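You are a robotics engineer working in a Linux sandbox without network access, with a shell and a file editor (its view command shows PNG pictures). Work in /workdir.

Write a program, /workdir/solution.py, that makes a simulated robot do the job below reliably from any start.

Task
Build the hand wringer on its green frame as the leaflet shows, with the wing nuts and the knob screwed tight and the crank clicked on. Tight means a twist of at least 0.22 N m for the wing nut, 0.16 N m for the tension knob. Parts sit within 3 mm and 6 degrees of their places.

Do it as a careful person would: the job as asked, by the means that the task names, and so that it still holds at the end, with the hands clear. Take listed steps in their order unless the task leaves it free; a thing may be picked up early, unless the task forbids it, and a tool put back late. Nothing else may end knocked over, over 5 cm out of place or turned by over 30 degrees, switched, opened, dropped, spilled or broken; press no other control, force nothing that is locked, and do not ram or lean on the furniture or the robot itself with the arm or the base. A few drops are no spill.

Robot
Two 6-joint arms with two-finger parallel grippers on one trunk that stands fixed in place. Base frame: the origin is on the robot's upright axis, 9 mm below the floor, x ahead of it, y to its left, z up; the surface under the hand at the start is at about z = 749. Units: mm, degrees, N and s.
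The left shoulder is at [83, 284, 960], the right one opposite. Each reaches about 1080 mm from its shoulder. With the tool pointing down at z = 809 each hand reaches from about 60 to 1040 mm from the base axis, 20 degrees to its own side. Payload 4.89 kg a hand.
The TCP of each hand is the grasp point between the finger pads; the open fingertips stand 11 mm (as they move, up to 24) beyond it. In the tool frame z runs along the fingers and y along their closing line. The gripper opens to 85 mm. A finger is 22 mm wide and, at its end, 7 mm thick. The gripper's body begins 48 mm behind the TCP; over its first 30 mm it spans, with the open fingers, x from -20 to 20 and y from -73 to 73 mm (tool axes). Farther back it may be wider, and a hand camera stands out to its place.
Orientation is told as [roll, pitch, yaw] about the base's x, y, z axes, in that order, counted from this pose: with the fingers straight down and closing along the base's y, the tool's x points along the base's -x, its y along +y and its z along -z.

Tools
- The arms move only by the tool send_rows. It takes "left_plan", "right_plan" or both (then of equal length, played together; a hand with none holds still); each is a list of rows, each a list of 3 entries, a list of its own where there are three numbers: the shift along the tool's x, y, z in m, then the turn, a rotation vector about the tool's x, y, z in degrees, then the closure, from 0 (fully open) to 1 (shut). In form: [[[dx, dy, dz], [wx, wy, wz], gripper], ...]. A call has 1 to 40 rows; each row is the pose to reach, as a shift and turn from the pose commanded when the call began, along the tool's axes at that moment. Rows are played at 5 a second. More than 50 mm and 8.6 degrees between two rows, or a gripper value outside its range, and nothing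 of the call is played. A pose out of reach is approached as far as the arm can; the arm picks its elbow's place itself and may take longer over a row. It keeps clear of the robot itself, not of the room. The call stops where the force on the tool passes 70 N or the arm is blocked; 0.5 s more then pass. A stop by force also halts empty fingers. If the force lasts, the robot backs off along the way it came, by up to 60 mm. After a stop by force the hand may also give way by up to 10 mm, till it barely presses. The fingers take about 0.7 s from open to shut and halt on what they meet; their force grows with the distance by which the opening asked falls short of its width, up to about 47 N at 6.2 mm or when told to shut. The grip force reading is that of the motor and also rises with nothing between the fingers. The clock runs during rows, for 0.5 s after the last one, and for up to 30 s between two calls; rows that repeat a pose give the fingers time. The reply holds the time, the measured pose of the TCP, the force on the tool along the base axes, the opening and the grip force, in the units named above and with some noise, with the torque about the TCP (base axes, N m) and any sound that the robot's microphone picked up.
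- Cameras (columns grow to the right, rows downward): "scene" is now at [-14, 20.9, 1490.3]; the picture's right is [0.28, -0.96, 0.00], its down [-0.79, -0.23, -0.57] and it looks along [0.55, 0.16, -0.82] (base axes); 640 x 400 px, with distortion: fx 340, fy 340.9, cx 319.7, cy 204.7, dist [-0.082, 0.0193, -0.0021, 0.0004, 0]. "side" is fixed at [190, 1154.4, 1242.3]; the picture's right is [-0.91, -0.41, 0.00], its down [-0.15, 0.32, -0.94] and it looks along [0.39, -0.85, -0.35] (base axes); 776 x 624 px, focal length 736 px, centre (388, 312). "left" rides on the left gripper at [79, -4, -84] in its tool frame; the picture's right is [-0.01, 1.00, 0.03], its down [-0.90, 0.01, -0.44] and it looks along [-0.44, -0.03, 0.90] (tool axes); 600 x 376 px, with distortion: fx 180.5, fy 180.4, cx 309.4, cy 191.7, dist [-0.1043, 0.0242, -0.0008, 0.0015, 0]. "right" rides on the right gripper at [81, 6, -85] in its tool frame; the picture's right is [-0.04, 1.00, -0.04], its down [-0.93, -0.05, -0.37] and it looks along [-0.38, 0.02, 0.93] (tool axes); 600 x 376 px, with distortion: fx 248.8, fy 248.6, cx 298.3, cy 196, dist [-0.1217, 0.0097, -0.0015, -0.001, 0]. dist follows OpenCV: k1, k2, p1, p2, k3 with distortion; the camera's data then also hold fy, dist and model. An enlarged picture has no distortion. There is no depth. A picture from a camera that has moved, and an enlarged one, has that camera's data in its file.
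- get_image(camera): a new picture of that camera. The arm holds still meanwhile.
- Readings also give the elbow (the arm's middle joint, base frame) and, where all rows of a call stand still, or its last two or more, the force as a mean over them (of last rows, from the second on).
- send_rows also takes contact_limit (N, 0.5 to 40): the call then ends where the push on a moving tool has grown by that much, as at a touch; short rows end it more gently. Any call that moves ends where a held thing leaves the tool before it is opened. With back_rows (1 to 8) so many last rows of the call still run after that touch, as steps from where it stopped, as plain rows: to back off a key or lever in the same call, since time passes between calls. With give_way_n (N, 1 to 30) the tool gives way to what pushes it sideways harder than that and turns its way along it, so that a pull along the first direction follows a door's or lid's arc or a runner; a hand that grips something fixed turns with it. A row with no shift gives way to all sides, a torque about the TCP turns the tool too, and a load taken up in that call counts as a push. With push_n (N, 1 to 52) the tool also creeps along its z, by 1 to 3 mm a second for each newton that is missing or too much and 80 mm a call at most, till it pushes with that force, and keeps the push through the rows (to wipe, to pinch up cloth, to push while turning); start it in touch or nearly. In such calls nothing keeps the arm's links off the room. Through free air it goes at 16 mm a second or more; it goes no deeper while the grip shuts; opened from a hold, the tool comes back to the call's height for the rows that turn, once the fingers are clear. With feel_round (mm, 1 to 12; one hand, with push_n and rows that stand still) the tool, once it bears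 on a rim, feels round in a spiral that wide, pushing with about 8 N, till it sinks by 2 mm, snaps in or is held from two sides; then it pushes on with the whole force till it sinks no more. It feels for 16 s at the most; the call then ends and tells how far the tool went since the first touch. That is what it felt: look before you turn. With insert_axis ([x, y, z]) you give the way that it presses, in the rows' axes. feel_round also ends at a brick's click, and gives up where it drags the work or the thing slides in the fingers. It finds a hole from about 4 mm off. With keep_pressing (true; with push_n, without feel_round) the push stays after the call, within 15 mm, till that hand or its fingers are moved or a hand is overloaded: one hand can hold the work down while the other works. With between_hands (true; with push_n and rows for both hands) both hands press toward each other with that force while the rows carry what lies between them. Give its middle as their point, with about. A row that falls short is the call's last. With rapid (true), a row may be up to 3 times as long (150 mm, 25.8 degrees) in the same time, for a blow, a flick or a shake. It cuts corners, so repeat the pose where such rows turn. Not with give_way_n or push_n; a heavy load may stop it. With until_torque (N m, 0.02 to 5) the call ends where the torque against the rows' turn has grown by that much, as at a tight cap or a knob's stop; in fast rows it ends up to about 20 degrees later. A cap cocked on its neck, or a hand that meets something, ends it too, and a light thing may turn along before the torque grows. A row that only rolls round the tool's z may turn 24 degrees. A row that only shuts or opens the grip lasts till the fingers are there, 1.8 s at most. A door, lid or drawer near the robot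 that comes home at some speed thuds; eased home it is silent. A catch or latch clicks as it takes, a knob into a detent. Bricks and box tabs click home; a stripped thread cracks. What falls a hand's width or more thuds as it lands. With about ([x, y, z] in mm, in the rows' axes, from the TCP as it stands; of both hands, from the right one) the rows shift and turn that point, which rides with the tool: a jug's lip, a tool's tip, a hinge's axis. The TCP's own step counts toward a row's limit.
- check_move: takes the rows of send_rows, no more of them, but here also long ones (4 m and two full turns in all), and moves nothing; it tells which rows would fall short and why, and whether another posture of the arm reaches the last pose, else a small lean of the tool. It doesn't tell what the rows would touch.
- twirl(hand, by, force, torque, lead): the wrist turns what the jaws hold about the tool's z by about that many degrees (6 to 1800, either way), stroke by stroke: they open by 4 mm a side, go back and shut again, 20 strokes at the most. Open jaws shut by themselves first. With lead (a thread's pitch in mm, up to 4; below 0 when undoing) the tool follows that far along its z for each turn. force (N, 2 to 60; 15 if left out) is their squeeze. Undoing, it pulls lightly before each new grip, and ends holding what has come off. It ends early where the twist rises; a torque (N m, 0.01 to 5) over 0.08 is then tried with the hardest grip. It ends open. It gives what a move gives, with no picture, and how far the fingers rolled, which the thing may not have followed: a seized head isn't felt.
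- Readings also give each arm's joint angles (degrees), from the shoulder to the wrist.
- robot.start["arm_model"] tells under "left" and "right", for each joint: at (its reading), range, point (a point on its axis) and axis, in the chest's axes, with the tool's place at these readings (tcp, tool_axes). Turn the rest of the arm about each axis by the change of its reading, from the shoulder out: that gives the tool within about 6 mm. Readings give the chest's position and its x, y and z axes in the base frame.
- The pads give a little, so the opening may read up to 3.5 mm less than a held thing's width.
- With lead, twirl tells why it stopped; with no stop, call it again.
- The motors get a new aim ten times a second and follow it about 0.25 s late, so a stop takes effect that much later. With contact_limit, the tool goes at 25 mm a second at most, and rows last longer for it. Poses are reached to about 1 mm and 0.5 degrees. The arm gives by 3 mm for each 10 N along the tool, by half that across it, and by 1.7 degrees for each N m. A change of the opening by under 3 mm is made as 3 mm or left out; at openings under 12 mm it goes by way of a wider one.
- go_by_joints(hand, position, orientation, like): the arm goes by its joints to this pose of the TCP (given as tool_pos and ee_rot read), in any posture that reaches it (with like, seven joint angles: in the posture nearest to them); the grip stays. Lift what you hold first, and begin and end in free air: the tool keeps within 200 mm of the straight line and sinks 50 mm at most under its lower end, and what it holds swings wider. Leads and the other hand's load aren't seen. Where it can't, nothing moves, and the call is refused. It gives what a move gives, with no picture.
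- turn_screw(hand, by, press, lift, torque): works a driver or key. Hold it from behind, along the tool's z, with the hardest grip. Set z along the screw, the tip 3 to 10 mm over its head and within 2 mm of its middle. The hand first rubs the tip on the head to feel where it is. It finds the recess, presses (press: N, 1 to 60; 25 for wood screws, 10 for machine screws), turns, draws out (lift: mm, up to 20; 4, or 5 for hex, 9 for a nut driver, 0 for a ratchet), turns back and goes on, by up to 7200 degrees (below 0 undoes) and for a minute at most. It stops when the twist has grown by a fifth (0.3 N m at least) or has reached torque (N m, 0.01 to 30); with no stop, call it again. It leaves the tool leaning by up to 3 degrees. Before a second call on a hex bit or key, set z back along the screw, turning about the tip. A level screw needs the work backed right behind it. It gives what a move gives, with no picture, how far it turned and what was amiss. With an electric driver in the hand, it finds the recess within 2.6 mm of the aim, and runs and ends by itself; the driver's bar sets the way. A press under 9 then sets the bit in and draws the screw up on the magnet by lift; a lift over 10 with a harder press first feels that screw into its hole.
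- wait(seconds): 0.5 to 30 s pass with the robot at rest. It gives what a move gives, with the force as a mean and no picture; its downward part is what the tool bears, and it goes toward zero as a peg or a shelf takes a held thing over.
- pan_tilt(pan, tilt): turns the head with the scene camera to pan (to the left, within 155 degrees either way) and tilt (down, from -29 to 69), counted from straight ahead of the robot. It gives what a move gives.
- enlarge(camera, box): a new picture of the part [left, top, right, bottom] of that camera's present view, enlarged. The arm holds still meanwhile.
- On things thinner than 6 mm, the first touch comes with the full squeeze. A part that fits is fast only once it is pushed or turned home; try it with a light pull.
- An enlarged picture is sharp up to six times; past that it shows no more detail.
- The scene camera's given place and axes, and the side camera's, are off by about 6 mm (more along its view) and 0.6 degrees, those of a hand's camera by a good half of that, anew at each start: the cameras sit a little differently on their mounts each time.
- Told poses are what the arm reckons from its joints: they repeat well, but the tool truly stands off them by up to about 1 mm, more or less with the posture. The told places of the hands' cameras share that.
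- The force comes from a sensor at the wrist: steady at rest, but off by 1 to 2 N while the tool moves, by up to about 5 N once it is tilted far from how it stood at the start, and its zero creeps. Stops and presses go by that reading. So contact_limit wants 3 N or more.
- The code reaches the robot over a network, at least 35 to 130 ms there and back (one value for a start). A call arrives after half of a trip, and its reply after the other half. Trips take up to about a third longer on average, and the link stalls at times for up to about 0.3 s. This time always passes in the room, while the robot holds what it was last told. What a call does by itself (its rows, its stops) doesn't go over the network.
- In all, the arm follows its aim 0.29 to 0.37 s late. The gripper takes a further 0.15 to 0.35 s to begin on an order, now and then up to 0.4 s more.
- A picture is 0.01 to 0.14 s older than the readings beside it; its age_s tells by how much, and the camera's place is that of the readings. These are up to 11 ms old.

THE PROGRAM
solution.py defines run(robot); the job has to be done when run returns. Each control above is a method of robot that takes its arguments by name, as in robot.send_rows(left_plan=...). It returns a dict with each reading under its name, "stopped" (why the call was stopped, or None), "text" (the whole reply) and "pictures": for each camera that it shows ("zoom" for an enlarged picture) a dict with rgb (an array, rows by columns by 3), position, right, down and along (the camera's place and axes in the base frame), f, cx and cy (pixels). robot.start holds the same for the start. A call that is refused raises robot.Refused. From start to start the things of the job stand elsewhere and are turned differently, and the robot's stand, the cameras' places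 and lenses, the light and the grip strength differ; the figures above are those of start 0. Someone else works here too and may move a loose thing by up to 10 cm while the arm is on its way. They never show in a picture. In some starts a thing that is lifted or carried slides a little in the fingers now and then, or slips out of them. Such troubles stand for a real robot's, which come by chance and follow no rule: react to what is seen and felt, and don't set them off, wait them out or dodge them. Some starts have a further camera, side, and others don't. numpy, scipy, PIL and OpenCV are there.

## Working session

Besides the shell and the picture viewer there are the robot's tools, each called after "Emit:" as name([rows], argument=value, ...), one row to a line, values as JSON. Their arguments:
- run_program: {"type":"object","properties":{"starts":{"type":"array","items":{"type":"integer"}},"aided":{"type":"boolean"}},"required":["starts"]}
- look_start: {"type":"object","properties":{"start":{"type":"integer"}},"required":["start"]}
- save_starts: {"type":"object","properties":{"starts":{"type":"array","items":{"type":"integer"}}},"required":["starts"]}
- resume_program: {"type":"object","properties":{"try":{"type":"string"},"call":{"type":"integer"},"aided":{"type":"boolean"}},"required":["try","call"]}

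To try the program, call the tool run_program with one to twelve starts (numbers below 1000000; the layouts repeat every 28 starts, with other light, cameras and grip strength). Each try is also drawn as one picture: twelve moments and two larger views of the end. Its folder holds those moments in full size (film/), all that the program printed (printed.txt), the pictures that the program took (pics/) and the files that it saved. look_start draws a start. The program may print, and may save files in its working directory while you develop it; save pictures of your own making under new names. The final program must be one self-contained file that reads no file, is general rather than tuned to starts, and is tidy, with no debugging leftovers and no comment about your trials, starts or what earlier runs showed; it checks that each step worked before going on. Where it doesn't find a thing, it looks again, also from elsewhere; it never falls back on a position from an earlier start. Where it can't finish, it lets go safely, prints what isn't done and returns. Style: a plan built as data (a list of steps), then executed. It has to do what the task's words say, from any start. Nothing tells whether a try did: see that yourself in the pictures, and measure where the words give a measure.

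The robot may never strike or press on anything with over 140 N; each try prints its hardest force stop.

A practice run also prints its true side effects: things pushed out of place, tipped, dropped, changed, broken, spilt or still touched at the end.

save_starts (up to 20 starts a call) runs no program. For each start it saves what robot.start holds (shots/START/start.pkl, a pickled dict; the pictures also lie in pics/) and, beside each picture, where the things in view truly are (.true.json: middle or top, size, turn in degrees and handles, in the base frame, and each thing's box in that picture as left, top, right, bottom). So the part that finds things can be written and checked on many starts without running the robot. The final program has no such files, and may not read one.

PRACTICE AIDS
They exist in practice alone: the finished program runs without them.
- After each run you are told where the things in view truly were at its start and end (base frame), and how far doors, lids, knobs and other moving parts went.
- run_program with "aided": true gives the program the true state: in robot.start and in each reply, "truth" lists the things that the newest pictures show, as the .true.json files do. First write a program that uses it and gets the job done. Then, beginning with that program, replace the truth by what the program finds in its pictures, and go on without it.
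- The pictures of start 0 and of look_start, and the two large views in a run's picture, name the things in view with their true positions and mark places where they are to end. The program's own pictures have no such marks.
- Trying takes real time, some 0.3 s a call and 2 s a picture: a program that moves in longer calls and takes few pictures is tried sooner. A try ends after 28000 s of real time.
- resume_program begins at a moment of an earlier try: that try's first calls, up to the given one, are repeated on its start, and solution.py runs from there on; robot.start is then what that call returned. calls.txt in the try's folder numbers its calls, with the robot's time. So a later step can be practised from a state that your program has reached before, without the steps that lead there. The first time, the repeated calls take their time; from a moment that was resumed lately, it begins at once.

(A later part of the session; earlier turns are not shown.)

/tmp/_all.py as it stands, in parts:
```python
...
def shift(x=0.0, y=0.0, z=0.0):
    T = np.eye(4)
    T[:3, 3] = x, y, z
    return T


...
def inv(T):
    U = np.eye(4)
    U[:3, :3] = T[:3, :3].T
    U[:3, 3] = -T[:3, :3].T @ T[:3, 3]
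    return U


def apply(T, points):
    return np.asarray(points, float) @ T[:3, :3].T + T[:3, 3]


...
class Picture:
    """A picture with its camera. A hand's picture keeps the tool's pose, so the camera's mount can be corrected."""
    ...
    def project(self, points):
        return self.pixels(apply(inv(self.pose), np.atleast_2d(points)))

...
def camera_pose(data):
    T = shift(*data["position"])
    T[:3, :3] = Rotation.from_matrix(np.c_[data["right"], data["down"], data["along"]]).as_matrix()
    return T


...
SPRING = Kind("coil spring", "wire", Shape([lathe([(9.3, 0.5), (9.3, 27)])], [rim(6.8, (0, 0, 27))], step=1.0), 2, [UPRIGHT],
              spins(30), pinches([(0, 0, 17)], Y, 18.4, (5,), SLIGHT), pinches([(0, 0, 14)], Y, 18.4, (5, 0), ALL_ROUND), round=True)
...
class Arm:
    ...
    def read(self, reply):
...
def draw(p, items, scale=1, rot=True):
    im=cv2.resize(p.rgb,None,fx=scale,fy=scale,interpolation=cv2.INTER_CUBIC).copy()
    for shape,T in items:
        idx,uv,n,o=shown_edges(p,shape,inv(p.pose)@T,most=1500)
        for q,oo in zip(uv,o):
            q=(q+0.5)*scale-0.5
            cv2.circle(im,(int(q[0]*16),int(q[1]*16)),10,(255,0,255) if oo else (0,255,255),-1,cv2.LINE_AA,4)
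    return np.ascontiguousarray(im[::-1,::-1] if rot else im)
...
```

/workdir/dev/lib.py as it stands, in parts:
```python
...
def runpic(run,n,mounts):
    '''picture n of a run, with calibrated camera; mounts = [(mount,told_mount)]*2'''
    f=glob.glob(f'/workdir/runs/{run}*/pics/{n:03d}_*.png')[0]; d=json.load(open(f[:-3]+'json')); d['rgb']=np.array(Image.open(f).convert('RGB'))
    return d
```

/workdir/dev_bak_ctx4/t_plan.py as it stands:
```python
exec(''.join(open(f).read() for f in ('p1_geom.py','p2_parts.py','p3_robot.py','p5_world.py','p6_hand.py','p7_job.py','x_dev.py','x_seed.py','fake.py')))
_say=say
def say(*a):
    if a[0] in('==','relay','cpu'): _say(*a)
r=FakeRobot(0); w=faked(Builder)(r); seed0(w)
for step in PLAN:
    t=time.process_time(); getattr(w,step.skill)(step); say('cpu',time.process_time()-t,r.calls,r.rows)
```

```bash
cd /workdir/dev && cat p7_job.py x_dev.py x_seed.py x_exp3.py build.sh pr.sh lib.py
```

```text
# ---------------------------------------------------------------- the fitting of the parts

@dataclass
class Step:
    skill: str
    kind: Kind
    seat: np.ndarray          # the part's place, in the frame's axes
    entry: float = 0.0        # how far above its place it comes to its guides
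    slide: float = 0.0        # how far it may be left to slide down them
    thread: float = 0.0       # how far above its place its thread begins
    twist: float = 0.0        # with which it is tight, N m


class Builder(Handler):
    def ways_down(self, step):
        """The ways to lower the part toward its seat: cost, arm, grasp and the height at which the hand must let go."""
        seat, ways = self.frame.pose @ step.seat, []
        for arm, grasp in itertools.product(self.arms, step.kind.holds):
            reached = None
            for height in np.r_[step.entry + 60, np.arange(step.entry + 15, step.slide, -12), np.arange(step.slide, -1, -2)]:
                if not self.is_clear(arm, [lifted(seat, height) @ grasp.pose], grasp.opening, 2.0):
                    break
                reached = height
            if reached is not None and reached <= step.slide:
                cost = grasp.cost + reached / 10 + strain(arm, lifted(seat, reached) @ grasp.pose)
                ways.append(Way(cost, arm, grasp, step.seat, reached))
        return ways

    def sight(self, arm, guide, points):
        """Measures the load and its guide in one picture; returns the guide's pose as this hand sees it."""
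        picture = self.measure_load(arm, [points])
        screens = self.screens(picture, arm, guide) + [(arm.load.thing.kind.shape, picture.tool @ arm.load.pose)]
        pose, support = refine([picture], guide.kind.shape, guide.pose, (1, 1, 0.7, 0.05, 0.05, 0.1), (2, 1, 0.6), screens)
        say(" guide", support, six_of(inv(guide.pose) @ pose))
        return pose if support > 0.4 else guide.pose

    def lower(self, step):
        way = self.fetch(step.kind, self.ways_down(step))
        arm, grasp, release = way.arm, way.grasp, way.release
        say("==", step.kind.name, arm.name, grasp.cost, "release at", release)
        load = arm.load
        self.go(arm, load.tool_at(lifted(self.frame.pose @ step.seat, step.entry + 12)))
        mouth = apply(lifted(self.frame.pose @ step.seat, step.entry - 15), step.kind.shape.corners)
        seat = self.sight(arm, self.frame, mouth + np.sign(mouth - mouth.mean(0)) * 15) @ step.seat

        def at(height):
            return load.tool_at(lifted(seat, height))
        arm.settle_at(at(step.entry + 4))
        for height, length in ((max(step.entry - 10, release + 3), 2), (release + 3, 5), (release or -1.5, 1.5)):
            stopped = arm.feel_to(at(height), 10, length)
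            say(" down", height, stopped and stopped[:20], six_of(inv(seat) @ arm.pose @ load.pose), arm.force, arm.torque)
            if stopped:
                break
        if step.kind is WHITE:
            for angle in (8, -8):
                height = (inv(seat) @ arm.pose @ load.pose)[2, 3]
                if height > 2:
                    arm.move(at(height + 2))
                    arm.settle_at(load.tool_at(lifted(seat, height + 2) @ turn(y=angle)))
                    stopped = arm.feel_to(load.tool_at(lifted(seat, -1.5) @ turn(y=angle)), 10, 1.5)
                    say(" mesh", angle, stopped and stopped[:20], six_of(inv(seat) @ arm.pose @ load.pose), arm.force, arm.torque)
        self.let_go(arm, "fitted", max(50, step.entry + 20 - release))
        load.thing.pose = self.frame.pose @ step.seat
        self.inspect(arm, load.thing)

    def inspect(self, arm, thing):
        picture = arm.look(thing.corners)
        pose, support = refine([picture], thing.kind.shape, thing.pose, (2, 2, 3, 2, 2, 2), (3, 2, 1, 0.6),
                               self.screens(picture, arm, thing))
        say(" seated", support, six_of(inv(thing.pose) @ pose))
        dbg("seated " + thing.kind.name, picture, [(thing.kind.shape, pose)])

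    def ways_along(self, kind, seats, path, ease=13):
        """The ways to hold the part in which it can be led along path(seat), each with the best seat for it."""
        ways = []
        for arm, grasp in itertools.product(self.arms, kind.holds):
            tools = [[self.frame.pose @ pose @ grasp.pose for pose in path(seat)] for seat in seats]
            costs = [max(strain(arm, tool) for tool in way) for way in tools]
            for k in np.argsort(costs):
                if costs[k] < math.inf and self.is_clear(arm, tools[k], grasp.width + ease, 2.0):
                    ways.append(Way(grasp.cost + costs[k], arm, grasp, seats[k]))
                    break
        return ways

    def start(self, step):
        """Sets a nut or a screw on its thread, and turns it till the thread has caught."""
        def path(seat):
            return [lifted(seat, step.entry + 30)] + [lifted(seat, step.thread - 2) @ turn(z=-a) for a in (0, 25, 50)]
        way = self.fetch(step.kind, self.ways_along(step.kind, [step.seat @ spin for spin in spins(20)], path))
        arm, load = way.arm, way.arm.load
        say("==", step.kind.name, arm.name, way.grasp.cost, lean_and_yaw(self.frame.pose @ way.seat @ way.grasp.pose))
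        self.go(arm, load.tool_at(lifted(self.frame.pose @ way.seat, step.entry + 12)))
        seat = self.sight(arm, self.frame, apply(self.frame.pose @ step.seat, box(pm(40), pm(40), (-10, step.entry)))) @ way.seat

        def at(height, angle=0.0):
            return load.tool_at(lifted(seat, height) @ turn(z=-angle))
        arm.settle_at(at(step.entry + 3))
        stopped = arm.feel_to(at(step.thread - 6), 5, 1.5)
        height = (inv(seat) @ arm.pose @ load.pose)[2, 3]
        say(" touch", stopped and stopped[:20], six_of(inv(seat) @ arm.pose @ load.pose), arm.force, arm.torque)
        stopped = arm.follow([at(height - 1.5, angle) for angle in range(0, 51, 5)])
        say(" turned", stopped, six_of(inv(seat) @ arm.pose @ load.pose), arm.force, arm.torque)
        self.let_go(arm, "fitted")
        self.inspect(arm, load.thing)

    def tighten(self, step):
        """Turns a nut or a screw down, stroke by stroke, till it is tight."""
        seat = self.frame.pose @ step.seat
        thing = min(self.of(step.kind, "fitted"), key=lambda t: apart(t.pose, seat)[0])
        grasp, period = step.kind.wrench, 360 / len(step.kind.twins)
        stroke = period * (320 // period)
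        arm = min(self.arms, key=lambda arm: min(strain(arm, seat @ spin @ grasp.pose) for spin in spins(30)))

        def first_grip():
            tools = [thing.pose @ twin @ grasp.pose for twin in step.kind.twins]
            return max((tool for tool in tools if arm.posture(tool)), key=lambda tool: arm.posture(tool)[1])
        thing.pose = lifted(seat, thing.pose[2, 3] - seat[2, 3]) @ turn(z=heading((inv(seat) @ thing.pose)[:3, 0]))
        self.go(arm, backed(first_grip(), 45), grasp.opening)

        def measure():
            picture = arm.look(thing.corners)
            thing.pose, support = refine([picture], thing.kind.shape, thing.pose, (0.7, 0.7, 3, 0.1, 0.1, 8), (3, 2, 1, 0.6),
                                         self.screens(picture, arm, thing))
            say(" seen", support, six_of(inv(seat) @ thing.pose))
            return picture
        dbg("tighten", measure(), [(thing.kind.shape, thing.pose)])
        arm.feel_to(first_grip(), 7, 5)
        def st(n): say(n,six_of(inv(seat)@arm.pose@inv(grasp.pose)),'F',arm.force,'T',arm.torque,'gap',arm.gap,arm.reply[arm.name+'_joint angles'][-1],arm.reply['clock'],(arm.reply['stopped'] or '')[:170],arm.reply.get('heard',''))
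        for k in range(24):
            arm.set_gap(0)
            angle = min(stroke, arm.posture(arm.aim)[1] + 160)
            near = (inv(seat) @ thing.pose)[2, 3] < 1.2
            stopped = arm.roll(angle, (3 if step.kind is NUT else 8) if near else 22.5, step.kind.pitch, until_torque=0.1)
            st(" turn")
            if stopped: break
            arm.set_gap(grasp.opening)
            arm.roll(-stroke)
            thing.pose = lifted(thing.pose, -step.kind.pitch * angle / 360) @ turn(z=-angle)
            measure()
        for k in range(25):
            arm.roll(2); st("more")
            if arm.torque[2] > 1.2 or arm.reply.get('heard'): break
        arm.set_gap(grasp.opening)
        thing.pose = arm.pose @ inv(grasp.pose)
        dbg("tight", measure(), [(thing.kind.shape, thing.pose)])
        arm.move(backed(arm.aim, 50), 15, settle=1)

    def lay(self, step):
        """Hooks a board onto its pegs aslant, as the rollers leave no room for the hand, and lets it sink flat."""
        def aslant(seat, height):
            return lifted(seat, step.entry + height) @ turn(y=slant)
        for slant in range(14, 30, 2):
            ways = self.ways_along(BOARD, [step.seat], lambda seat: [aslant(seat, -3), aslant(seat, 8), aslant(seat, 8) @ shift(z=40)], 6)
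            if ways:
                break
        way = self.fetch(BOARD, ways)
        arm, load = way.arm, way.arm.load
        say("==", step.kind.name, arm.name, way.grasp.cost, slant)
        self.go(arm, backed(load.tool_at(aslant(self.frame.pose @ step.seat, 8)), 40))
        arm.settle_at(load.tool_at(aslant(self.frame.pose @ step.seat, 8)))
        seat = self.sight(arm, self.frame, self.frame.corners) @ step.seat
        arm.settle_at(load.tool_at(aslant(seat, 4)))
        stopped = arm.feel_to(load.tool_at(aslant(seat, -5)), 4, 1)
        say(" touch", stopped and stopped[:20], six_of(inv(lifted(seat, step.entry)) @ arm.pose @ load.pose), arm.force, arm.torque)
        self.let_go(arm, "fitted", 70, 6)
        load.thing.pose = self.frame.pose @ step.seat
        self.inspect(arm, load.thing)

    def square_pose(self, picture, pose, screens, angles=(0,)):
        fits = [refine([picture], SQUARE, pose @ turn(y=angle), (0.7, 1, 0.7, 0.1, 6, 0.1), (2, 1.2, 0.7, 0.4), screens, pose) for angle in angles]
        best = max(fits, key=lambda fit: fit[1])
        say(" square", [round(f[1], 2) for f in fits], six_of(inv(pose) @ best[0]))
        dbg("square", picture, [(SQUARE, best[0])])
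        return best

    def slide_on(self, step):
        """Slides the crank onto the square, whichever way that is turned."""
        square, grey = self.frame.pose @ step.seat, self.of(GREY)[0]
        views = [(arm, tool) for arm in self.arms for tool in self.viewpoints(arm, square[:3, 3], 200, (20, 35, 50))]
        arm, tool = min(views, key=lambda v: apply(inv(square) @ v[1], v[0].mount[:3, 3])[1] + 10 * strain(*v))
        self.go(arm, tool, FULL_GAP)
        picture = arm.look(apply(square, SQUARE.corners))
        square, _ = self.square_pose(picture, square, self.screens(picture, arm, grey), range(-45, 45, 10))
        seats = [inv(self.frame.pose) @ square @ turn(y=angle) for angle in range(0, 360, 90)]
        way = self.fetch(CRANK, self.ways_along(CRANK, seats, lambda seat: [seat @ shift(y=-y) for y in (0, 20, 40)]))
        arm, load, seat = way.arm, way.arm.load, self.frame.pose @ way.seat
        say("==", step.kind.name, arm.name, way.grasp.cost, six_of(way.seat))
        self.go(arm, load.tool_at(seat @ shift(y=-40)))
        picture = self.measure_load(arm, [apply(seat, SQUARE.corners)])
        seat, _ = self.square_pose(picture, seat, self.screens(picture, arm, grey) + [(CRANK.shape, picture.tool @ load.pose)])
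        def st(n): say(n,six_of(inv(seat)@arm.pose@load.pose),'F',arm.force,'T',arm.torque,'gap',arm.gap,(arm.reply['stopped'] or '')[:20],arm.reply.get('heard',''))
        arm.settle_at(load.tool_at(seat @ shift(y=-22))); st("before")
        arm.feel_to(load.tool_at(seat), 7, 1.5); st("on")
        dbg("on", arm.look(apply(seat, CRANK.shape.corners)))
        self.let_go(arm, "fitted")
        self.inspect(arm, load.thing)

    def press_on(self, step):
        """Pushes on the crank's hub, with the fingers shut, till it clicks."""
        crank, seat = self.of(CRANK)[0], self.frame.pose @ step.seat
        tools = [(arm, seat @ shift(y=-23.5) @ turn(y=aside) @ turn(x=lean) @ shift(y=-11) @ turn(z=spin) @ DOWN @ shift(z=-fingertip(0)))
                 for arm in self.arms for lean in (25, 35, 45) for aside in (0, -25, 25) for spin in (90, -90)]
        push = seat[:3, 1]
        arm, tool = min(((arm, tool) for arm, tool in tools if self.is_clear(arm, [tool], 0, 3, skip=[crank])
                         and self.is_clear(arm, [shift(*push * -y) @ tool for y in (12, 30)], 0, 2)), key=lambda t: strain(*t))
        self.go(arm, shift(*push * -30) @ tool, 0)
        def st(n): say(n,(arm.pose-tool)[:3,3]@seat[:3,:3],'F',arm.force@seat[:3,:3],'T',arm.torque,'gap',arm.gap,(arm.reply['stopped'] or '')[:20],arm.reply.get('heard',''))
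        st("before")
        arm.feel_to(tool, 5, 2); st("touch")
        for k in range(12):
            arm.move(shift(*push) @ arm.aim, settle=2); st("push")
            if arm.reply.get('heard') or abs(arm.force @ push) > 55: break
        arm.move(shift(*push * -30) @ tool, 10)
        self.go(arm, backed(arm.aim, 50), FULL_GAP)
        self.inspect(arm, crank)


ENDS = (POST_Y, -POST_Y)
PLAN = [Step("lower", PAN, shift(z=8), entry=76),
        *[Step("lower", PALE, shift(0, y, SLOT_FLOOR), entry=140, slide=84) for y in ENDS],
        Step("lower", GREY, shift(z=GREY_AXIS), entry=126),
        Step("lower", WHITE, shift(z=WHITE_AXIS), entry=80),
        *[Step("lower", DARK, shift(0, y, WHITE_AXIS + 1), entry=69, slide=24) for y in ENDS],
        *[Step("lower", SPRING, shift(0, y, 152), entry=46) for y in ENDS],
        Step("lower", BAR, shift(z=180), entry=18),
        Step("lower", GUARD, shift(0, 132.8, 50), entry=106),
        Step("lower", BRIDGE, shift(z=POST_TOP), entry=29),
        *[Step(skill, NUT, shift(x, y, BRIDGE_TOP), entry=16.3, thread=7.5, twist=0.22)
          for x, y in STUDS for skill in ("start", "tighten")],
        *[Step(skill, KNOB, shift(z=BAR_TOP), entry=26, thread=14, twist=0.16) for skill in ("start", "tighten")],
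        *[Step("lay", BOARD, turn(z=side) @ shift(60, 0, 80), entry=11.3) for side in (180, 0)],
        *[Step(skill, CRANK, shift(0, -120.5, GREY_AXIS)) for skill in ("slide_on", "press_on")]]

# ---- dev helpers
import pickle, os, time
from PIL import Image
np.set_printoptions(precision=2, suppress=True, linewidth=200)
def say(*a):
    print(*[round(float(v),2) if isinstance(v,(float,np.floating)) else v for v in a], flush=True)
def draw(p, items, scale=1, rot=True):
    im=cv2.resize(p.rgb,None,fx=scale,fy=scale,interpolation=cv2.INTER_CUBIC).copy()
    for shape,T in items:
        idx,uv,n,o=shown_edges(p,shape,inv(p.pose)@T,most=1500)
        for q,oo in zip(uv,o):
            q=(q+0.5)*scale-0.5
            cv2.circle(im,(int(q[0]*16),int(q[1]*16)),10,(255,0,255) if oo else (0,255,255),-1,cv2.LINE_AA,4)
    return np.ascontiguousarray(im[::-1,::-1] if rot else im)
_n=[0]
def dbg(name,p,items=()):
    _n[0]+=1
    Image.fromarray(draw(p,items,rot=p.tool is not None)).save(f'd{_n[0]:03d}_{name.replace(" ","_")}.png')
class Counted:
    '''counts calls, so that a moment can be named to resume_program'''
    def __init__(s,robot,n=0): s._r=robot; s._n=n; s.start=robot.start; s.Refused=robot.Refused
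    def __getattr__(s,k):
        f=getattr(s._r,k)
        def call(**a):
            s._n+=1
            return f(**a)
        return call
def save_state(w,name):
    st=dict(things=[(t.kind.name,t.pose,t.state) for t in w.things],arms=[(a.mount,a.told_mount,a.closure,None if a.load is None else (w.things.index(a.load.thing),a.load.grasp.pose,a.load.grasp.width,a.load.pose),dict(rgb=a.view.rgb,f=a.view.f[0],fy=a.view.f[1],cx=a.view.centre[0],cy=a.view.centre[1],dist=a.view.dist),a.aim,a.doubt) for a in w.arms],n=w.robot._n,area=w.area)
    pickle.dump(st,open(f'state_{name}.pkl','wb')); say('STATE',name,'call',w.robot._n)
def load_state(robot,path,start,cls=None):
    st=pickle.load(open(path,'rb')); robot=Counted(robot,st['n'])
    class Fake:
        def __getattr__(s,k): return getattr(robot,k)
    f=Fake(); f.start=pickle.load(open(f'/workdir/shots/{start}/start.pkl','rb'))
    w=(cls or Builder)(f); w.robot=robot; w.area=st['area']
    K={k.name:k for k in globals().values() if isinstance(k,Kind)}
    w.things=[Thing(K[n],p,s) for n,p,s in st['things']]; w.frame=[t for t in w.things if t.kind is FRAME][0]
    rep=robot.wait(seconds=0.5)
    for a,(m,tm,c,l,v,aim,doubt) in zip(w.arms,st['arms']):
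        a.robot=robot; a.mount,a.told_mount,a.closure=m,tm,c; a.read(rep); a.aim,a.doubt=aim,doubt
        a.view=Picture(v,np.eye(4))
        if l: a.load=Load(w.things[l[0]],Grasp(l[1],l[2]),l[3])
    return w
def side(w,pts,name,cam='side',margin=20,items=()):
    v=Picture(w.robot.get_image(camera=cam)['pictures'][cam]) if not hasattr(w,'_v'+cam) else getattr(w,'_v'+cam)
    setattr(w,'_v'+cam,v)
    dbg(name,Picture(enlarged(w.robot,cam,v,pts,margin)),items)
KEPT=[]
def pdict(p): return dict(rgb=p.rgb,f=p.f[0],fy=p.f[1],cx=p.centre[0],cy=p.centre[1],dist=p.dist,pose=p.pose,tool=p.tool)
def keep(cam,p,**more): KEPT.append(dict(pdict(p),cam=cam,**more))
def seed0(w):
    w.frame=Thing(FRAME,shift(620.6,218.3,749.2)@turn(z=-6.5),'fixed'); w.things=[w.frame]
    K={k.name:k for k in LOOSE}
    import json
    for t in json.load(open('/workdir/shots/0/pics/000_scene.true.json'))['things']:
        k=K[t['name']]; x,y,z=t['centre']
        yaw=t['yaw']+(0 if k in (GREY,WHITE,NUT) else 90)
        w.things.append(Thing(k,shift(x,y,749.4)@turn(z=yaw)@k.faces[k is NUT]))
    w.things.append(Thing(CRANK,shift(480.5,11.1,762.4)@turn(z=-4.2)))
    w.things.append(Thing(KNOB,motion(np.array([317,-16.8,768.9,12.8,89.1,.8]))))
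    w.things.append(Thing(STAND,shift(374,-174,749.4)@turn(z=-13.4)))
    w.area=np.vstack([t.corners[:,:2] for t in w.things])
def do(w,k,f):
    for attempt in range(4):
        try:
            r=getattr(w,f.skill)(f) if isinstance(f,Step) else f(); break
        except Trouble as e:
            say('TROUBLE',e,[(a.gap,a.reply.get('heard')) for a in w.arms]); w.recover()
            if attempt==3 or any(a.load for a in w.arms): raise
    save_state(w,str(k)); return r
def roll(w,arm,angle,dz=0,step=20,**o):
    n=math.ceil(abs(angle)/step)
    rows=[[[0,0,dz*k/n/1000],[0,0,angle*k/n],arm.closure] for k in range(1,n+1)]
    before=arm.pose
    r=arm.read(w.robot.send_rows(**{arm.name+'_plan':rows},**o))
    if r['stopped'] or 'push_n' in o: arm.reckon(arm.pose,30)
    else: arm.reckon(arm.aim@shift(z=dz)@turn(z=angle))
    return r
def run(robot):
    w=load_state(robot,'/workdir/runs/013_start0/state_cal.pkl',0)
    w.things.append(Thing(LEAFLET,shift(704,-147,749)@turn(z=-4),'fixed'))
    for k in range(len(PLAN)): do(w,k,PLAN[k])
#!/bin/bash
cd /workdir/dev
cat "$@" > ../solution.py
python3 -c "import ast;ast.parse(open('/workdir/solution.py').read())"
#!/bin/bash
# pr.sh run [grep -v pattern]
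cat /workdir/runs/$1*/printed.txt | sed 's/np.float64//g; s/array//g; s/  */ /g; s/\[ /[/g; s/ \]/]/g; s/stopped in row/row/; s/(left hand): //; s/(right hand): //' | cut -c1-170
import glob,sys,json
_src=''.join(open('/workdir/dev/'+f).read() for f in open('/workdir/dev/PARTS').read().split()+['x_dev.py'])
open('/tmp/_all.py','w').write(_src)
exec(compile(_src,'/tmp/_all.py','exec'))
K={k.name:k for k in LOOSE}
def pic(d):
    p=Picture({k:d[k] for k in ('rgb','f','fy','cx','cy','dist')},d['pose'],d['tool']); p.cam=d.get('cam'); return p
def truth_things(T):
    table=np.median([t['foot_top_z'][0] for t in T if 'roller' not in t['name']]); out=[]
    for t in T:
        k=K[t['name']]; x,y,z=t['centre']
        yaw=t['yaw']+(0 if k in (GREY,WHITE,NUT,PALE,DARK) else 90)
        out.append(Thing(k,shift(x,y,table)@turn(z=yaw)@k.faces[k is NUT]))
    return table,out
def runpic(run,n,mounts):
    '''picture n of a run, with calibrated camera; mounts = [(mount,told_mount)]*2'''
    f=glob.glob(f'/workdir/runs/{run}*/pics/{n:03d}_*.png')[0]; d=json.load(open(f[:-3]+'json')); d['rgb']=np.array(Image.open(f).convert('RGB'))
    return d
```

```bash
cd /workdir/dev && cat meas.py | head -70; cat fake.py t_plan.py; ls ../runs/028_start0 | head -100 | tr '\n' ' '; ls ../runs/028_start0/pics | tr '\n' ' ' | sed 's/[0-9]*_[a-z]*.json//g'
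```

```text
import pickle, numpy as np, cv2, sys
sys.path.insert(0,'/workdir/dev')
from p1_geom import *
from PIL import Image
R0=np.diag([-1.,1,-1])
S={}
for r in ('005_start0','006_start0'):
    for s in pickle.load(open(f'/workdir/runs/{r}/shots.pkl','rb')):
        p=Picture(s['cam']); p.hand=s['hand']; p.name=s['name']; p.told=p.pose.copy(); S[s['name']]=p
def draw(p, items, scale=1, rot=True):
    im=cv2.resize(p.rgb,None,fx=scale,fy=scale,interpolation=cv2.INTER_CUBIC).copy()
    for shape,T in items:
        idx,uv,n,o=shown_edges(p,shape,inv(p.pose)@T,most=6000)
        for q,oo in zip(uv,o):
            q=(q+0.5)*scale-0.5
            cv2.circle(im,(int(q[0]*16),int(q[1]*16)),12,(255,0,255) if oo else (0,255,255),-1,cv2.LINE_AA,4)
    return im[::-1,::-1] if rot else im
def sheet(ims,out,cols=2):
    h=max(i.shape[0] for i in ims); w=max(i.shape[1] for i in ims)
    W=np.zeros((h*((len(ims)+cols-1)//cols),w*cols,3),np.uint8)
    for k,i in enumerate(ims): W[k//cols*h:k//cols*h+i.shape[0],k%cols*w:k%cols*w+i.shape[1]]=i
    Image.fromarray(W).save(out)
def fitdims(build, D, free, views, T, pose_sp=(5,5,0.01,0.01,0.01,5), mount=None, pervw=0.3, reaches=(3,2,1.5,1,0.7,0.5), step=1.5, dsp=2.0, verbose=True):
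    """joint fit: dims, pose, optional mounts per hand, small per-view shift"""
    D=dict(D); D0=dict(D); hands=['left','right']
    key=lambda p:(p.hand,)+tuple(p.told[:3,3].round(0))
    keys=sorted(set(key(p) for p in views))
    nf=len(free); n=nf+6+12+6*len(keys)
    sp=np.r_[[dsp]*nf,pose_sp,([4,4,4,.5,.5,.5]*2 if mount is not None else [1e-4]*12),[pervw,pervw,pervw,pervw/10,pervw/10,pervw/10]*len(keys)]
    x=np.zeros(n)
    base={id(p):(p.told if mount is not None else p.pose) for p in views}
    if mount is not None: x[nf+6:nf+18]=np.r_[mount['left'],mount['right']]
    def dims(x): return {**D0,**{k:D0[k]+x[i] for i,k in enumerate(free)}}
    def corners(x):
        so,ri=build(dims(x)); return np.vstack(list(so)+[r for r,_ in ri])
    def cam(x,p):
        h=hands.index(p.hand); k=keys.index(key(p))
        return base[id(p)]@motion(x[nf+6+6*h:nf+12+6*h])@motion(x[nf+18+6*k:nf+24+6*k])
    for reach in reaches:
        sh=Shape(*build(dims(x)),step=step); M=[]
        for p in views:
            Tc=inv(cam(x,p))@T@motion(x[nf:nf+6])
            idx,uv,nr,o=shown_edges(p,sh,Tc,most=3000)
            if len(idx)<5: continue
            w=max(2,reach*p.f[0]/np.median(apply(Tc,sh.points[idx])[:,2]))
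            off,st=edge_offsets(p,uv,nr,w)
            M.append((p,idx,nr,(uv*nr).sum(1)[:,None]+off,np.clip((st-1)/8,0,1),w))
        for nar in (.7,.5,.35):
            C0=corners(x); dC=[(corners(x+0.01*np.eye(n)[i])-C0) for i in range(nf)]
            A=np.diag(1/sp**2); b=-x/sp**2; rs=[]
            for p,idx,nr,found,tr,w in M:
                e=sh.ends[idx]; t=sh.part[idx][:,None]
                P=lambda C:C[e[:,0]]*(1-t)+C[e[:,1]]*t
                ac=lambda y,C:(p.pixels(apply(inv(cam(y,p))@T@motion(y[nf:nf+6]),P(C)))*nr).sum(1)
                now=ac(x,C0); J=np.zeros((len(idx),n)); h=hands.index(p.hand); k=keys.index(key(p))
                for i in range(nf): J[:,i]=(ac(x,C0+dC[i])-now)/0.01
                for i in [*range(nf,nf+6),*range(nf+6+6*h,nf+12+6*h),*range(nf+18+6*k,nf+24+6*k)]:
                    y=x.copy(); y[i]+=0.01; J[:,i]=(ac(y,C0)-now)/0.01
                miss=found-now[:,None]; v=tr*np.exp(-.5*(miss/max(w*nar,.7))**2); pk=v.argmax(1); ar=np.arange(len(pk)); miss=miss[ar,pk]; v=v[ar,pk]*sh.weight[idx]*.5
                A+=J.T@(J*v[:,None]); b+=J.T@(miss*v); rs.append((miss,v))
            x=x+np.linalg.solve(A,b)
    er=np.sqrt(np.diag(np.linalg.inv(A)))
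    m=np.concatenate([r[0] for r in rs]); v=np.concatenate([r[1] for r in rs])
    if verbose:
        print(' '.join(f'{k}={dims(x)[k]:.2f}'+(f'(±{er[i]:.1f})' if er[i]>.15 else '') for i,k in enumerate(free)))
        print('rms px',np.sqrt((m*m*v).sum()/v.sum()).round(2),'pose',six_of(T@motion(x[nf:nf+6])).round(2))
    if mount is not None:
        mount['left']=x[nf+6:nf+12]; mount['right']=x[nf+12:nf+18]
        if verbose: print('mount',x[nf+6:nf+18].round(2)); print('perview',np.abs(x[nf+18:].reshape(-1,6)).max(0).round(2))
    cams={p.name:cam(x,p) for p in views}
# offline stand-in: perfect motion, no pictures; used to test planning only
class FakeRobot:
    Refused=type('Refused',(Exception,),{})
    def __init__(s,n):
        s.start=pickle.load(open(f'/workdir/shots/{n}/start.pkl','rb')); s.state=dict(s.start); s.rows=0; s.calls=0; s.w=None; s._n=0
        s.T={}
        for a in ('left','right'):
            T=shift(*s.start[a+'_tool_pos']); T[:3,:3]=Rotation.from_euler('xyz',s.start[a+'_ee_rot'],degrees=True).as_matrix()@DOWN[:3,:3]; s.T[a]=T
    def send_rows(s,left_plan=None,right_plan=None,**k):
        s.calls+=1
        for a,rows in (('left',left_plan),('right',right_plan)):
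            if not rows: continue
            assert len(rows)<=40
            P=[np.eye(4)]+[motion(np.r_[np.array(r[0])*1000,r[1]]) for r in rows]
            for A,B in zip(P,P[1:]):
                d,an=apart(A,B); d6=six_of(inv(A)@B)
                assert d<=50.01 and (an<=8.6 or (d<.5 and an<=24 and np.linalg.norm(d6[3:5])<.3)),(d,an)
            s.rows+=len(rows); s.T[a]=s.T[a]@P[-1]
            s.state[a+'_tool_pos']=list(s.T[a][:3,3]); s.state[a+'_ee_rot']=list(Rotation.from_matrix((s.T[a]@inv(DOWN))[:3,:3]).as_euler('xyz',degrees=True))
            s.state[a+'_finger_gap']=max(85*(1-rows[-1][2]),getattr(s,'width',0))
        s.state['stopped']='touch' if k.get('contact_limit') and getattr(s,'touch',0) else None
        return dict(s.state)
    def wait(s,**k): return dict(s.state)
def faked(cls):
    class F(cls):
        def locate(s,arm,thing,*a): return True
        def pick(s,arm,thing,grasp): s.robot.width=grasp.width; super().pick(arm,thing,grasp)
        def measure_load(s,arm,also=()): pass
        def sight(s,arm,guide,points): return guide.pose
        def inspect(s,arm,thing): s.robot.width=0
    return F
exec(open('lib.py').read()); exec(open('fake.py').read()); exec(open('x_seed.py').read())
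_say=say
def say(*a):
    if a[0] in('==','relay','cpu'): _say(*a)
def dbg(*a): pass
Arm.look=lambda *a: None
World.screens=lambda *a: []
def refine(v,s,pose,*a): return pose,1
class P: tool=np.eye(4)
B=faked(Builder); B.square_pose=lambda s,p,pose,*a:(pose,1); B.measure_load=lambda *a: P
r=FakeRobot(0); w=B(r); seed0(w)
d=pickle.load(open('/workdir/shots/0/start.pkl','rb')); v=w.overhead(Picture(d['pictures']['scene']),box((350, 1150), (-400, 600), (w.table, w.table + 260)))
w.add_found([v],[LEAFLET],(.2,),'fixed'); _say(six_of(w.things[-1].pose))
for step in PLAN:
    if step.skill=='tighten': continue
    t=time.process_time(); getattr(w,step.skill)(step); say('cpu',time.process_time()-t,r.calls,r.rows)
calls.txt d001_locate_drip_pan.png d002_locate_drip_pan.png d003_held_drip_pan.png d004_seated_drip_pan.png d005_locate_pale_bearing_block.png d006_locate_pale_bearing_block.png d007_locate_pale_bearing_block.png d008_held_pale_bearing_block.png d009_seated_pale_bearing_block.png d010_locate_pale_bearing_block.png d011_locate_pale_bearing_block.png d012_held_pale_bearing_block.png d013_seated_pale_bearing_block.png d014_locate_grey_roller.png d015_locate_grey_roller.png d016_locate_grey_roller.png d017_locate_grey_roller.png d018_held_grey_roller.png d019_seated_grey_roller.png d020_locate_white_roller.png d021_locate_white_roller.png d022_held_white_roller.png d023_seated_white_roller.png d024_locate_dark_bearing_block.png d025_locate_dark_bearing_block.png d026_held_dark_bearing_block.png d027_seated_dark_bearing_block.png d028_locate_dark_bearing_block.png d029_locate_dark_bearing_block.png d030_held_dark_bearing_block.png d031_seated_dark_bearing_block.png d032_locate_coil_spring.png d033_locate_coil_spring.png d034_held_coil_spring.png d035_seated_coil_spring.png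 d036_locate_coil_spring.png d037_locate_coil_spring.png d038_held_coil_spring.png d039_seated_coil_spring.png d040_locate_pressure_bar.png d041_locate_pressure_bar.png d042_held_pressure_bar.png d043_seated_pressure_bar.png d044_locate_gear_guard.png d045_locate_gear_guard.png d046_held_gear_guard.png d047_seated_gear_guard.png d048_locate_top_bridge.png d049_locate_top_bridge.png d050_held_top_bridge.png d051_seated_top_bridge.png d052_locate_wing_nut.png d053_locate_wing_nut.png d054_held_wing_nut.png d055_seated_wing_nut.png d056_tighten.png d057_tight.png d058_locate_wing_nut.png d059_locate_wing_nut.png d060_held_wing_nut.png d061_seated_wing_nut.png d062_tighten.png d063_tight.png film film.png pics printed.txt solution.py state_0.pkl state_1.pkl state_10.pkl state_11.pkl state_12.pkl state_13.pkl state_14.pkl state_15.pkl state_2.pkl state_3.pkl state_4.pkl state_5.pkl state_6.pkl state_7.pkl state_8.pkl state_9.pkl  030_zoom.png  035_zoom.png  039_left.png  049_zoom.png  052_zoom.png  061_zoom.png  064_zoom.png  068_zoom.png  072_zoom.png  081_zoom.png  085_zoom.png  090_zoom.png  095_zoom.png  103_zoom.png  108_zoom.png  113_left.png  118_zoom.png  121_zoom.png  125_left.png  129_left.png  136_zoom.png  138_zoom.png  142_left.png  146_left.png  154_zoom.png  157_zoom.png  162_zoom.png  165_zoom.png  173_zoom.png  176_zoom.png  181_zoom.png  184_zoom.png  193_zoom.png  197_zoom.png  201_zoom.png  204_zoom.png  213_zoom.png  215_zoom.png  219_zoom.png  223_zoom.png  230_zoom.png  232_zoom.png  237_left.png  240_left.png  247_zoom.png  251_zoom.png  255_zoom.png  258_zoom.png  266_zoom.png  269_zoom.png  273_left.png  276_left.png  284_zoom.png  287_zoom.png  291_zoom.png  295_zoom.png  301_zoom.png  304_zoom.png  311_zoom.png  316_zoom.png  321_zoom.png  327_zoom.png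  332_zoom.png  337_zoom.png  342_zoom.png  348_zoom.png  353_zoom.png  358_zoom.png  364_zoom.png  395_zoom.png  400_zoom.png  404_zoom.png  409_zoom.png  415_zoom.png  418_zoom.png  424_zoom.png  430_zoom.png  435_zoom.png  440_zoom.png  445_zoom.png  451_zoom.png  456_zoom.png  461_zoom.png  466_zoom.png  471_zoom.png  477_zoom.png  507_zoom.png 
```

```bash
cd /workdir && dev/pr.sh 028 | grep -v "^more\|^STATE" | head -150
```

```text
 locate drip pan left 0.58 [-0.69 -0.3 -0.22 -0.01 -0. -0.48]
 grip None 52.1 52 [-0.08 0.29 -0. -0. 0.19 -0.08] [0.3 -0.6 0.5]
 locate drip pan left 0.57 [-0.68 0.37 -0.32 -0.01 0.01 0.14]
 lifted None 52.1 [0. -0.7 -0.4] [0.13 0. 0.]
== drip pan left 0.0 release at 0.0
 in hand 0.68 [0.79 -0.66 -0.02 -1.71 -0.22 0.04]
 guide 0.85 [0.06 -0.1 -0.18 0. 0. -0.02]
 down 66 None [0.12 0.14 65.96 0.1 -0.09 0.21] [0.2 -0.7 -0.1] [0.12 0.03 0.03]
 down 3.0 None [0.53 0.09 2.66 0.1 -0.09 0.21] [-0.3 -0.6 -0.6] [0.12 -0.05 0.02]
 down -1.5 None [0.43 0.14 0.82 0.2 0.11 0.2] [-1.2 -1. 5.3] [0.24 0.1 0.04]
 let go 65.0 [-0.1 -0.9 0.3] None
 seated 0.89 [-1.93 0.22 2.24 -0.72 6.26 0.23]
 locate pale bearing block left 1.0 [0.13 0.4 -0.01 0.01 -0.01 -0.26]
 grip None 0.0 23.4 [-0.25 0.78 -0.4 -0.06 0.11 0.23] [-0.5 -0.6 0.4]
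TROUBLE the fingers did not close on the pale bearing block [(36.9, None), (85.1, None)]
found again pale bearing block 0.64 [-82.49 40.85 -0.48 0.01 0.01 178.87]
 locate pale bearing block left 0.92 [0.27 -0.03 0.33 -0. 0.01 -0.09]
 grip None 23.2 23.4 [-0.19 0.34 0.4 0.1 0.09 0.22] [0.1 -0.3 0.3]
 locate pale bearing block left 0.81 [-0.11 0.33 0. -0.01 0.01 -0.31]
 lifted None 23.2 [-0.7 -0.7 -0.1] [0.11 -0.1 0.]
== pale bearing block left 0.0 release at 74
 in hand 0.81 [0.06 0.11 -0.39 0.16 0.47 0.02]
 guide 0.9 [0.08 0.18 -0.2 -0.02 0.01 -0.04]
 down 130 None [-0.18 0.04 130.39 0.25 -0.12 -0.2] [-0.3 -0.8 0.4] [0.12 -0.04 0.03]
 down 77 None [0.24 0. 76.79 0.25 -0.12 -0.2] [0.6 -0.6 0.3] [0.09 0.09 0.03]
 down 74 None [0.34 0.02 74.19 0.25 -0.12 -0.2] [0.1 -0.3 0.7] [0.06 0. 0.02]
 let go 36.5 [0.1 -0.5 0.8] None
 seated 0.93 [0.01 0.66 1.49 -0.12 0.18 0.57]
 locate pale bearing block right 0.97 [0.04 -0.4 0.21 0.01 -0. 0.33]
 grip None 23.2 23.4 [0.79 0.34 -0.56 0.07 0.1 0.01] [0.2 1.3 2.2]
 locate pale bearing block right 0.98 [0.01 -0.07 -0.04 0. -0.01 0.16]
 lifted None 23.2 [0. 1.7 1.3] [-0.3 -0.03 0.06]
== pale bearing block right 5.0 release at 18
 in hand 0.94 [0.41 0.25 -0.18 -0.03 0.33 -0.08]
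 guide 0.9 [-0.27 -0.24 0.28 -0.02 0.02 0.04]
 down 130 None [0.11 -0.23 129.92 0.11 -0.17 0.08] [0.1 -2.3 -0.6] [0.25 -0.1 0.23]
 down 21 None [-0.09 0.06 21.42 0.04 -0.17 0.11] [-0.2 -2. -0.9] [0.21 -0.17 0.19]
 down 18 None [-0.21 0.22 18.02 0.04 -0.17 0.01] [-0.3 -2.9 -0.3] [0.32 -0.12 0.28]
 let go 36.5 [-0.2 -2.8 -0.9] None
 seated 0.94 [-1.39 -0.53 1.64 -0.09 0.28 -0.07]
 locate grey roller left 0.86 [0.62 0.99 0.14 0. 0. 0.28]
 grip None 45.6 46 [-0.05 -0.11 0.31 0.1 0.1 -0.22] [-0.7 -0.5 1.1]
 locate grey roller left 0.88 [-0.01 0.11 -0.37 0.02 -0. 0.07]
 lifted None 45.6 [-0.6 -0.2 -5.5] [0.06 -0.19 0.]
== grey roller left 0.5 release at 0.0
TROUBLE row 3 the held thing left the tool; the commanded pose is now the measured one [(12.5, None), (36.5, None)]
found again grey roller 0.62 [1.38 0.05 30.61 0.28 0.1 0.85]
 locate grey roller left 0.89 [0.6 -0.22 0.17 0. 0. -0.24]
 grip None 45.2 46 [-0.21 0.01 0.23 0. -0. -0.04] [-0.7 -0.6 0.8]
 locate grey roller left 0.87 [0.2 -0.08 -0.12 0.02 0. 0.05]
 lifted None 45.2 [-0.3 -0.3 -5.4] [0.06 -0.15 0.]
== grey roller left 0.5 release at 0.0
 in hand 0.72 [4.43 -0.26 3. 0.04 -4.02 0.08]
 guide 0.94 [0.61 0.31 0.03 0. 0.01 -0.03]
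 down 116 None [-0.53 -0.09 116.13 0. -0.07 0.01] [-0.7 0. -4.8] [-0.12 -0.1 0.02]
 down 3.0 row 23 (l [0.58 -0.21 18.86 -0.2 0.03 0.02] [-0.7 -0.6 -3.7] [-0.13 -0.03 0.]
 let go 58.9 [-0.5 -0.3 0.4] None
 seated 0.91 [0.98 1.76 -0.02 -0.32 -0.51 0.02]
 locate white roller left 0.87 [1.13 -0.02 0.02 0. 0. 1.1]
 grip None 45.6 46 [0.48 0.01 0.59 -0.1 -0.1 0.2] [0.1 0.1 0.3]
 locate white roller left 0.86 [0.28 0.12 -0.12 0.01 -0. -0.01]
 lifted None 45.6 [-0.3 -0.8 -5.2] [0.14 -0.12 0.]
== white roller left 0.5 release at 0.0
 in hand 0.87 [-0.21 -0.31 0.11 0.02 0.34 0.06]
 guide 0.94 [0.45 0.13 -0.13 0. 0.01 -0.03]
 down 70 None [0.08 0.06 69.55 0.05 0.21 0.02] [0.1 -0.4 -4.8] [-0.05 0.02 0.02]
 down 3.0 None [0.05 0.45 2.75 0.05 0.21 0.02] [-0.4 -0.6 -4.8] [-0.02 -0.05 0.02]
 down -1.5 None [0.27 -0.18 -0.07 0.34 0.11 -0.08] [-0.1 -1.3 -1.5] [0.24 -0.05 0.01]
 let go 58.9 [-0.5 -0.1 0.5] None
 seated 0.86 [0.04 0. -0.38 -0.26 1.18 -0.1]
 locate dark bearing block left 0.92 [0.13 1.14 -0. 0. 0. 0.3]
 grip None 23.2 23.4 [0.08 -0.12 -0.44 -0.1 -0. -0.1] [-0.5 -0.6 0.2]
 locate dark bearing block left 0.76 [0.05 0.55 -0.16 0. 0. -0.03]
 lifted None 23.2 [-0.1 -0.3 -0.5] [0.03 0. 0.]
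== dark bearing block left 0.0 release at 14
 in hand 0.78 [-0.03 -0.47 -0.09 0.11 -0.03 0.08]
 guide 0.82 [0.14 0.22 -0.09 -0.02 0.02 -0.07]
 down 59 None [-0.05 -0.08 59.27 -0.08 0.16 0.02] [-0.3 -0.5 0.6] [0.06 -0.03 0.03]
 down 17 None [0.16 -0.05 16.77 -0.08 0.16 0.02] [-0.6 -0.4 0.4] [0.06 -0.07 0.03]
 down 14 None [0.32 0.07 13.97 -0.08 0.06 0.02] [-0.7 -0.7 0.7] [0.11 -0.1 0.02]
 let go 36.1 [-0.8 -0.6 0.5] None
 seated 0.81 [0.17 0.64 -0.53 -0.21 -0.04 0.16]
 locate dark bearing block right 0.89 [-0.67 0.27 0.16 0.01 0. 0.21]
 grip None 23.2 23.4 [0.49 0.68 0.22 -0.19 0.1 -0.19] [-0.3 0.3 0.8]
 locate dark bearing block right 0.84 [-0.12 0.86 0.16 -0.02 0. 0.37]
 lifted None 23.2 [-0.6 0.6 -1.2] [-0.05 -0.08 -0.02]
== dark bearing block right 0.0 release at 10
 in hand 0.85 [0.26 -0.04 0.05 0.08 -0.03 0.04]
 guide 0.93 [0.15 -0.03 0.17 -0.01 0. 0.01]
 down 59 None [0.36 -0.01 59.09 -0.07 0.17 0.19] [-0.7 0.7 0.2] [-0.09 -0.1 0.]
 down 13 None [0.26 -0.01 12.99 -0.07 0.17 0.19] [-0.7 0.5 0.3] [-0.06 -0.09 0.]
 down 10 None [0.36 0. 9.99 -0.07 0.17 0.19] [-0.8 0.9 0.8] [-0.1 -0.11 0.]
 let go 36.1 [-1. 0.7 0.1] None
 seated 0.97 [0.49 -0.43 -0.6 0.04 -0.44 -0.1]
 locate coil spring left 0.76 [-0.53 -0.29 0.13 -0. -0.01 -0.58]
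 grip None 18.6 18.4 [0.38 -0.11 -0.09 0.1 -0.19 0.02] [-0.4 -0.5 0.9]
 locate coil spring left 0.74 [0.23 0.22 -0.27 0.01 -0. -3.67]
 lifted None 18.6 [-0.3 0. 0.] [0. -0.03 -0.02]
== coil spring left 0.0 release at 0.0
 in hand 0.74 [-2.59 0.18 2.96 -0.17 -0.23 0.03]
 guide 0.85 [0.38 0.35 -0.02 -0.03 0.01 -0.04]
 down 36 None [1.62 0.24 38.1 0.02 -0.44 -3.57] [3. -0.3 4.5] [0.05 -0.19 0.01]
 down 3.0 None [1.31 0.1 3.59 0.11 -0.24 -3.57] [9.3 -1.7 2.] [0.07 -0.27 0.01]
 down -1.5 None [1.3 0.2 -1.41 0.11 -0.24 -3.57] [9.2 -1.2 4.1] [0.02 -0.23 0.02]
 let go 31.2 [-0.3 -0.4 0.9] None
 seated 0.91 [-0.51 0.09 1.36 0.39 -5.14 -0.2]
 locate coil spring left 0.66 [0.29 -0.02 0.06 -0.01 0.01 32.55]
 grip None 18.6 18.4 [-0.06 -0.23 0.34 0.2 0.09 0.05] [-0.3 -0.3 1.]
 locate coil spring left 0.77 [-1.47 -0.12 -0.26 0.01 0. 2.18]
 lifted None 18.6 [-0.1 -0.5 0.2] [0.07 -0.01 -0.01]
== coil spring left 0.0 release at 0.0
 in hand 0.73 [-1.35 0.31 2.75 0.46 -5.48 -0.06]
 guide 0.82 [0.36 0.4 -0.06 -0.01 0.01 -0.01]
 down 36 None [1.85 -0.03 37.59 0.05 -0.48 2.35] [3.1 -0.3 4.4] [0.09 -0.2 -0.01]
 down 3.0 None [0.01 0.21 2.69 0.06 0.12 2.35] [6.6 -1.4 2.5] [0.06 -0.08 0.01]
 down -1.5 None [-0.01 0.41 -1.91 0.06 0.12 2.35] [6.8 -2.2 2.] [0.08 -0.24 0.01]
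 let go 31.2 [-0.6 -1. 0.7] None
 seated 1.0 [-0.67 0.43 2.93 0.11 -2.39 -0.88]
 locate pressure bar left 0.97 [0.3 0.69 -0.32 0.01 0. 0.33]
 grip None 30.0 30 [0.36 -0.43 -0.11 -0.4 0.29 0.03] [-1.1 -0.5 1.]
 locate pressure bar left 0.91 [-0.48 -0.08 -0.9 0.01 0. -0.09]
 lifted None 30.0 [-0.7 -0.8 0.] [0.11 -0.09 -0.01]
== pressure bar left 0.0 release at 0.0
 in hand 0.92 [0.65 0.13 1.01 0.03 -0.6 -0.01]
 guide 0.95 [0.17 0.16 -0.08 0. 0.02 -0.08]
 down 8 None [-0.2 -0.23 7.29 0.12 0.01 0.08] [-0.7 -0.6 0.3] [0.08 -0.09 0.03]
 down 3.0 None [-0.57 -0.07 3.09 0.12 0.11 0.08] [-0.5 -0.4 0.5] [0.06 -0.06 0.02]
 down -1.5 None [-0.4 -0.26 -1.61 0.12 0.01 0.08] [-0.4 -0.4 0.4] [0.06 -0.05 0.02]
 let go 42.9 [-0.2 -0.5 1.] None
 seated 0.96 [-0. -0.86 -1.99 -0.39 -0.42 -0.21]
 locate gear guard left 0.92 [-0.34 0.34 -1.04 -0.04 0.03 -0.4]
 grip None 63.8 64 [-0.39 -0.52 -0.11 -0.07 -0.04 -0.1] [0. -0.6 0.8]
 locate gear guard left 0.92 [-0.18 -0. 0.16 -0.05 -0.01 0.07]
 lifted None 63.8 [-0.8 -0.2 -0.6] [0.03 -0.11 -0.01]
== gear guard left 0.0 release at 0.0
 in hand 0.91 [-0.09 -0.5 -0.1 0.16 0.05 0.12]
 guide 0.87 [-0.09 -0.02 -0.13 -0.01 0. -0.01]
 down 96 None [0.13 0.23 96.59 0.17 0.26 -0.17] [-0.2 -0.3 -0.1] [0.05 -0.02 0.02]
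 down 3.0 None [-0.25 0.11 3.39 0.17 0.26 -0.17] [-0.5 -0.6 -0.2] [0.09 -0.06 0.02]
 down -1.5 None [-0.28 0.3 -0.11 0.17 0.26 -0.17] [-1.2 0.3 3.1] [0.01 -0.06 0.01]
 let go 77.1 [-0.3 -0.5 0.9] None
 seated 0.98 [-0.5 -0.21 0.09 -0.04 -0.22 -0.16]
 locate top bridge left 0.95 [-0.03 0.22 0.1 0. 0. 0.15]
 grip None 28.1 28 [-0.34 -0.17 -0.24 -0. 0.2 -0.25] [-1.1 -0.5 0.9]
 locate top bridge left 0.89 [0.34 -0.14 -0.63 0.01 0. 0.04]
 lifted None 28.1 [-0.6 -0.5 -2.3] [0.08 -0.08 -0.01]
== top bridge left 0.0 release at 0.0
 in hand 0.91 [-0.15 -0.68 -0.18 -0.01 0.05 -0.03]
 guide 0.94 [-0.58 0.25 -0.19 0.01 0.01 -0.01]
 down 19 None [0.18 0.42 19.25 -0.05 -0.12 -0.11] [-0.3 -0.6 -2.4] [0.1 -0.02 0.01]
```

```bash
cd /workdir/dev && cat >> lib.py <<'EOF'
def calpic(run,n,state,hand=None):
    '''picture n of a run with its calibrated camera'''
    st=pickle.load(open(state,'rb')); d=runpic(run,n,None)
    m,tm=st['arms'][hand or 0][:2]; tool=camera_pose(d)@inv(tm)
    return Picture(d,tool@m,tool)
def crop(p,items,pts,size=300,pad=1.3):
    uv=p.project(pts); c=(uv.min(0)+uv.max(0))/2; h=np.ptp(uv,axis=0).max()/2*pad; s=size/(2*h)
    im=draw(p,items,s,False); M=np.float32([[1,0,size/2-(c[0]+.5)*s],[0,1,size/2-(c[1]+.5)*s]])
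    return cv2.warpAffine(im,M,(size,size))[::-1,::-1]
EOF
cat > /tmp/t1.py <<'EOF'
exec(open('/workdir/dev/lib.py').read())
S='/workdir/runs/013_start0/state_cal.pkl'
st=pickle.load(open('/workdir/runs/028_start0/state_6.pkl','rb'))
sp=[p for n,p,s in st['things'] if n=='coil spring']; fr=[p for n,p,s in st['things'] if n=='frame'][0]
ims=[]
for n in (173,176,181,184,193,197,201,204):
    p=calpic('028',n,S)
    if n in (181,201): T=p.tool@inv(SPRING.holds[0].pose)
    elif n in (184,204): T=fr@shift(0,105 if n==184 else -105,151)
    else: T=min(sp,key=lambda T:np.linalg.norm(p.project(T[:3,3])-[300,188]))
    ims.append(crop(p,[(SPRING.shape,T)],apply(T,SPRING.shape.corners),380))
Image.fromarray(np.vstack([np.hstack(ims[:4]),np.hstack(ims[4:])])).save('/tmp/a.png')
EOF
python3 /tmp/t1.py
```

```text
(no output)
```

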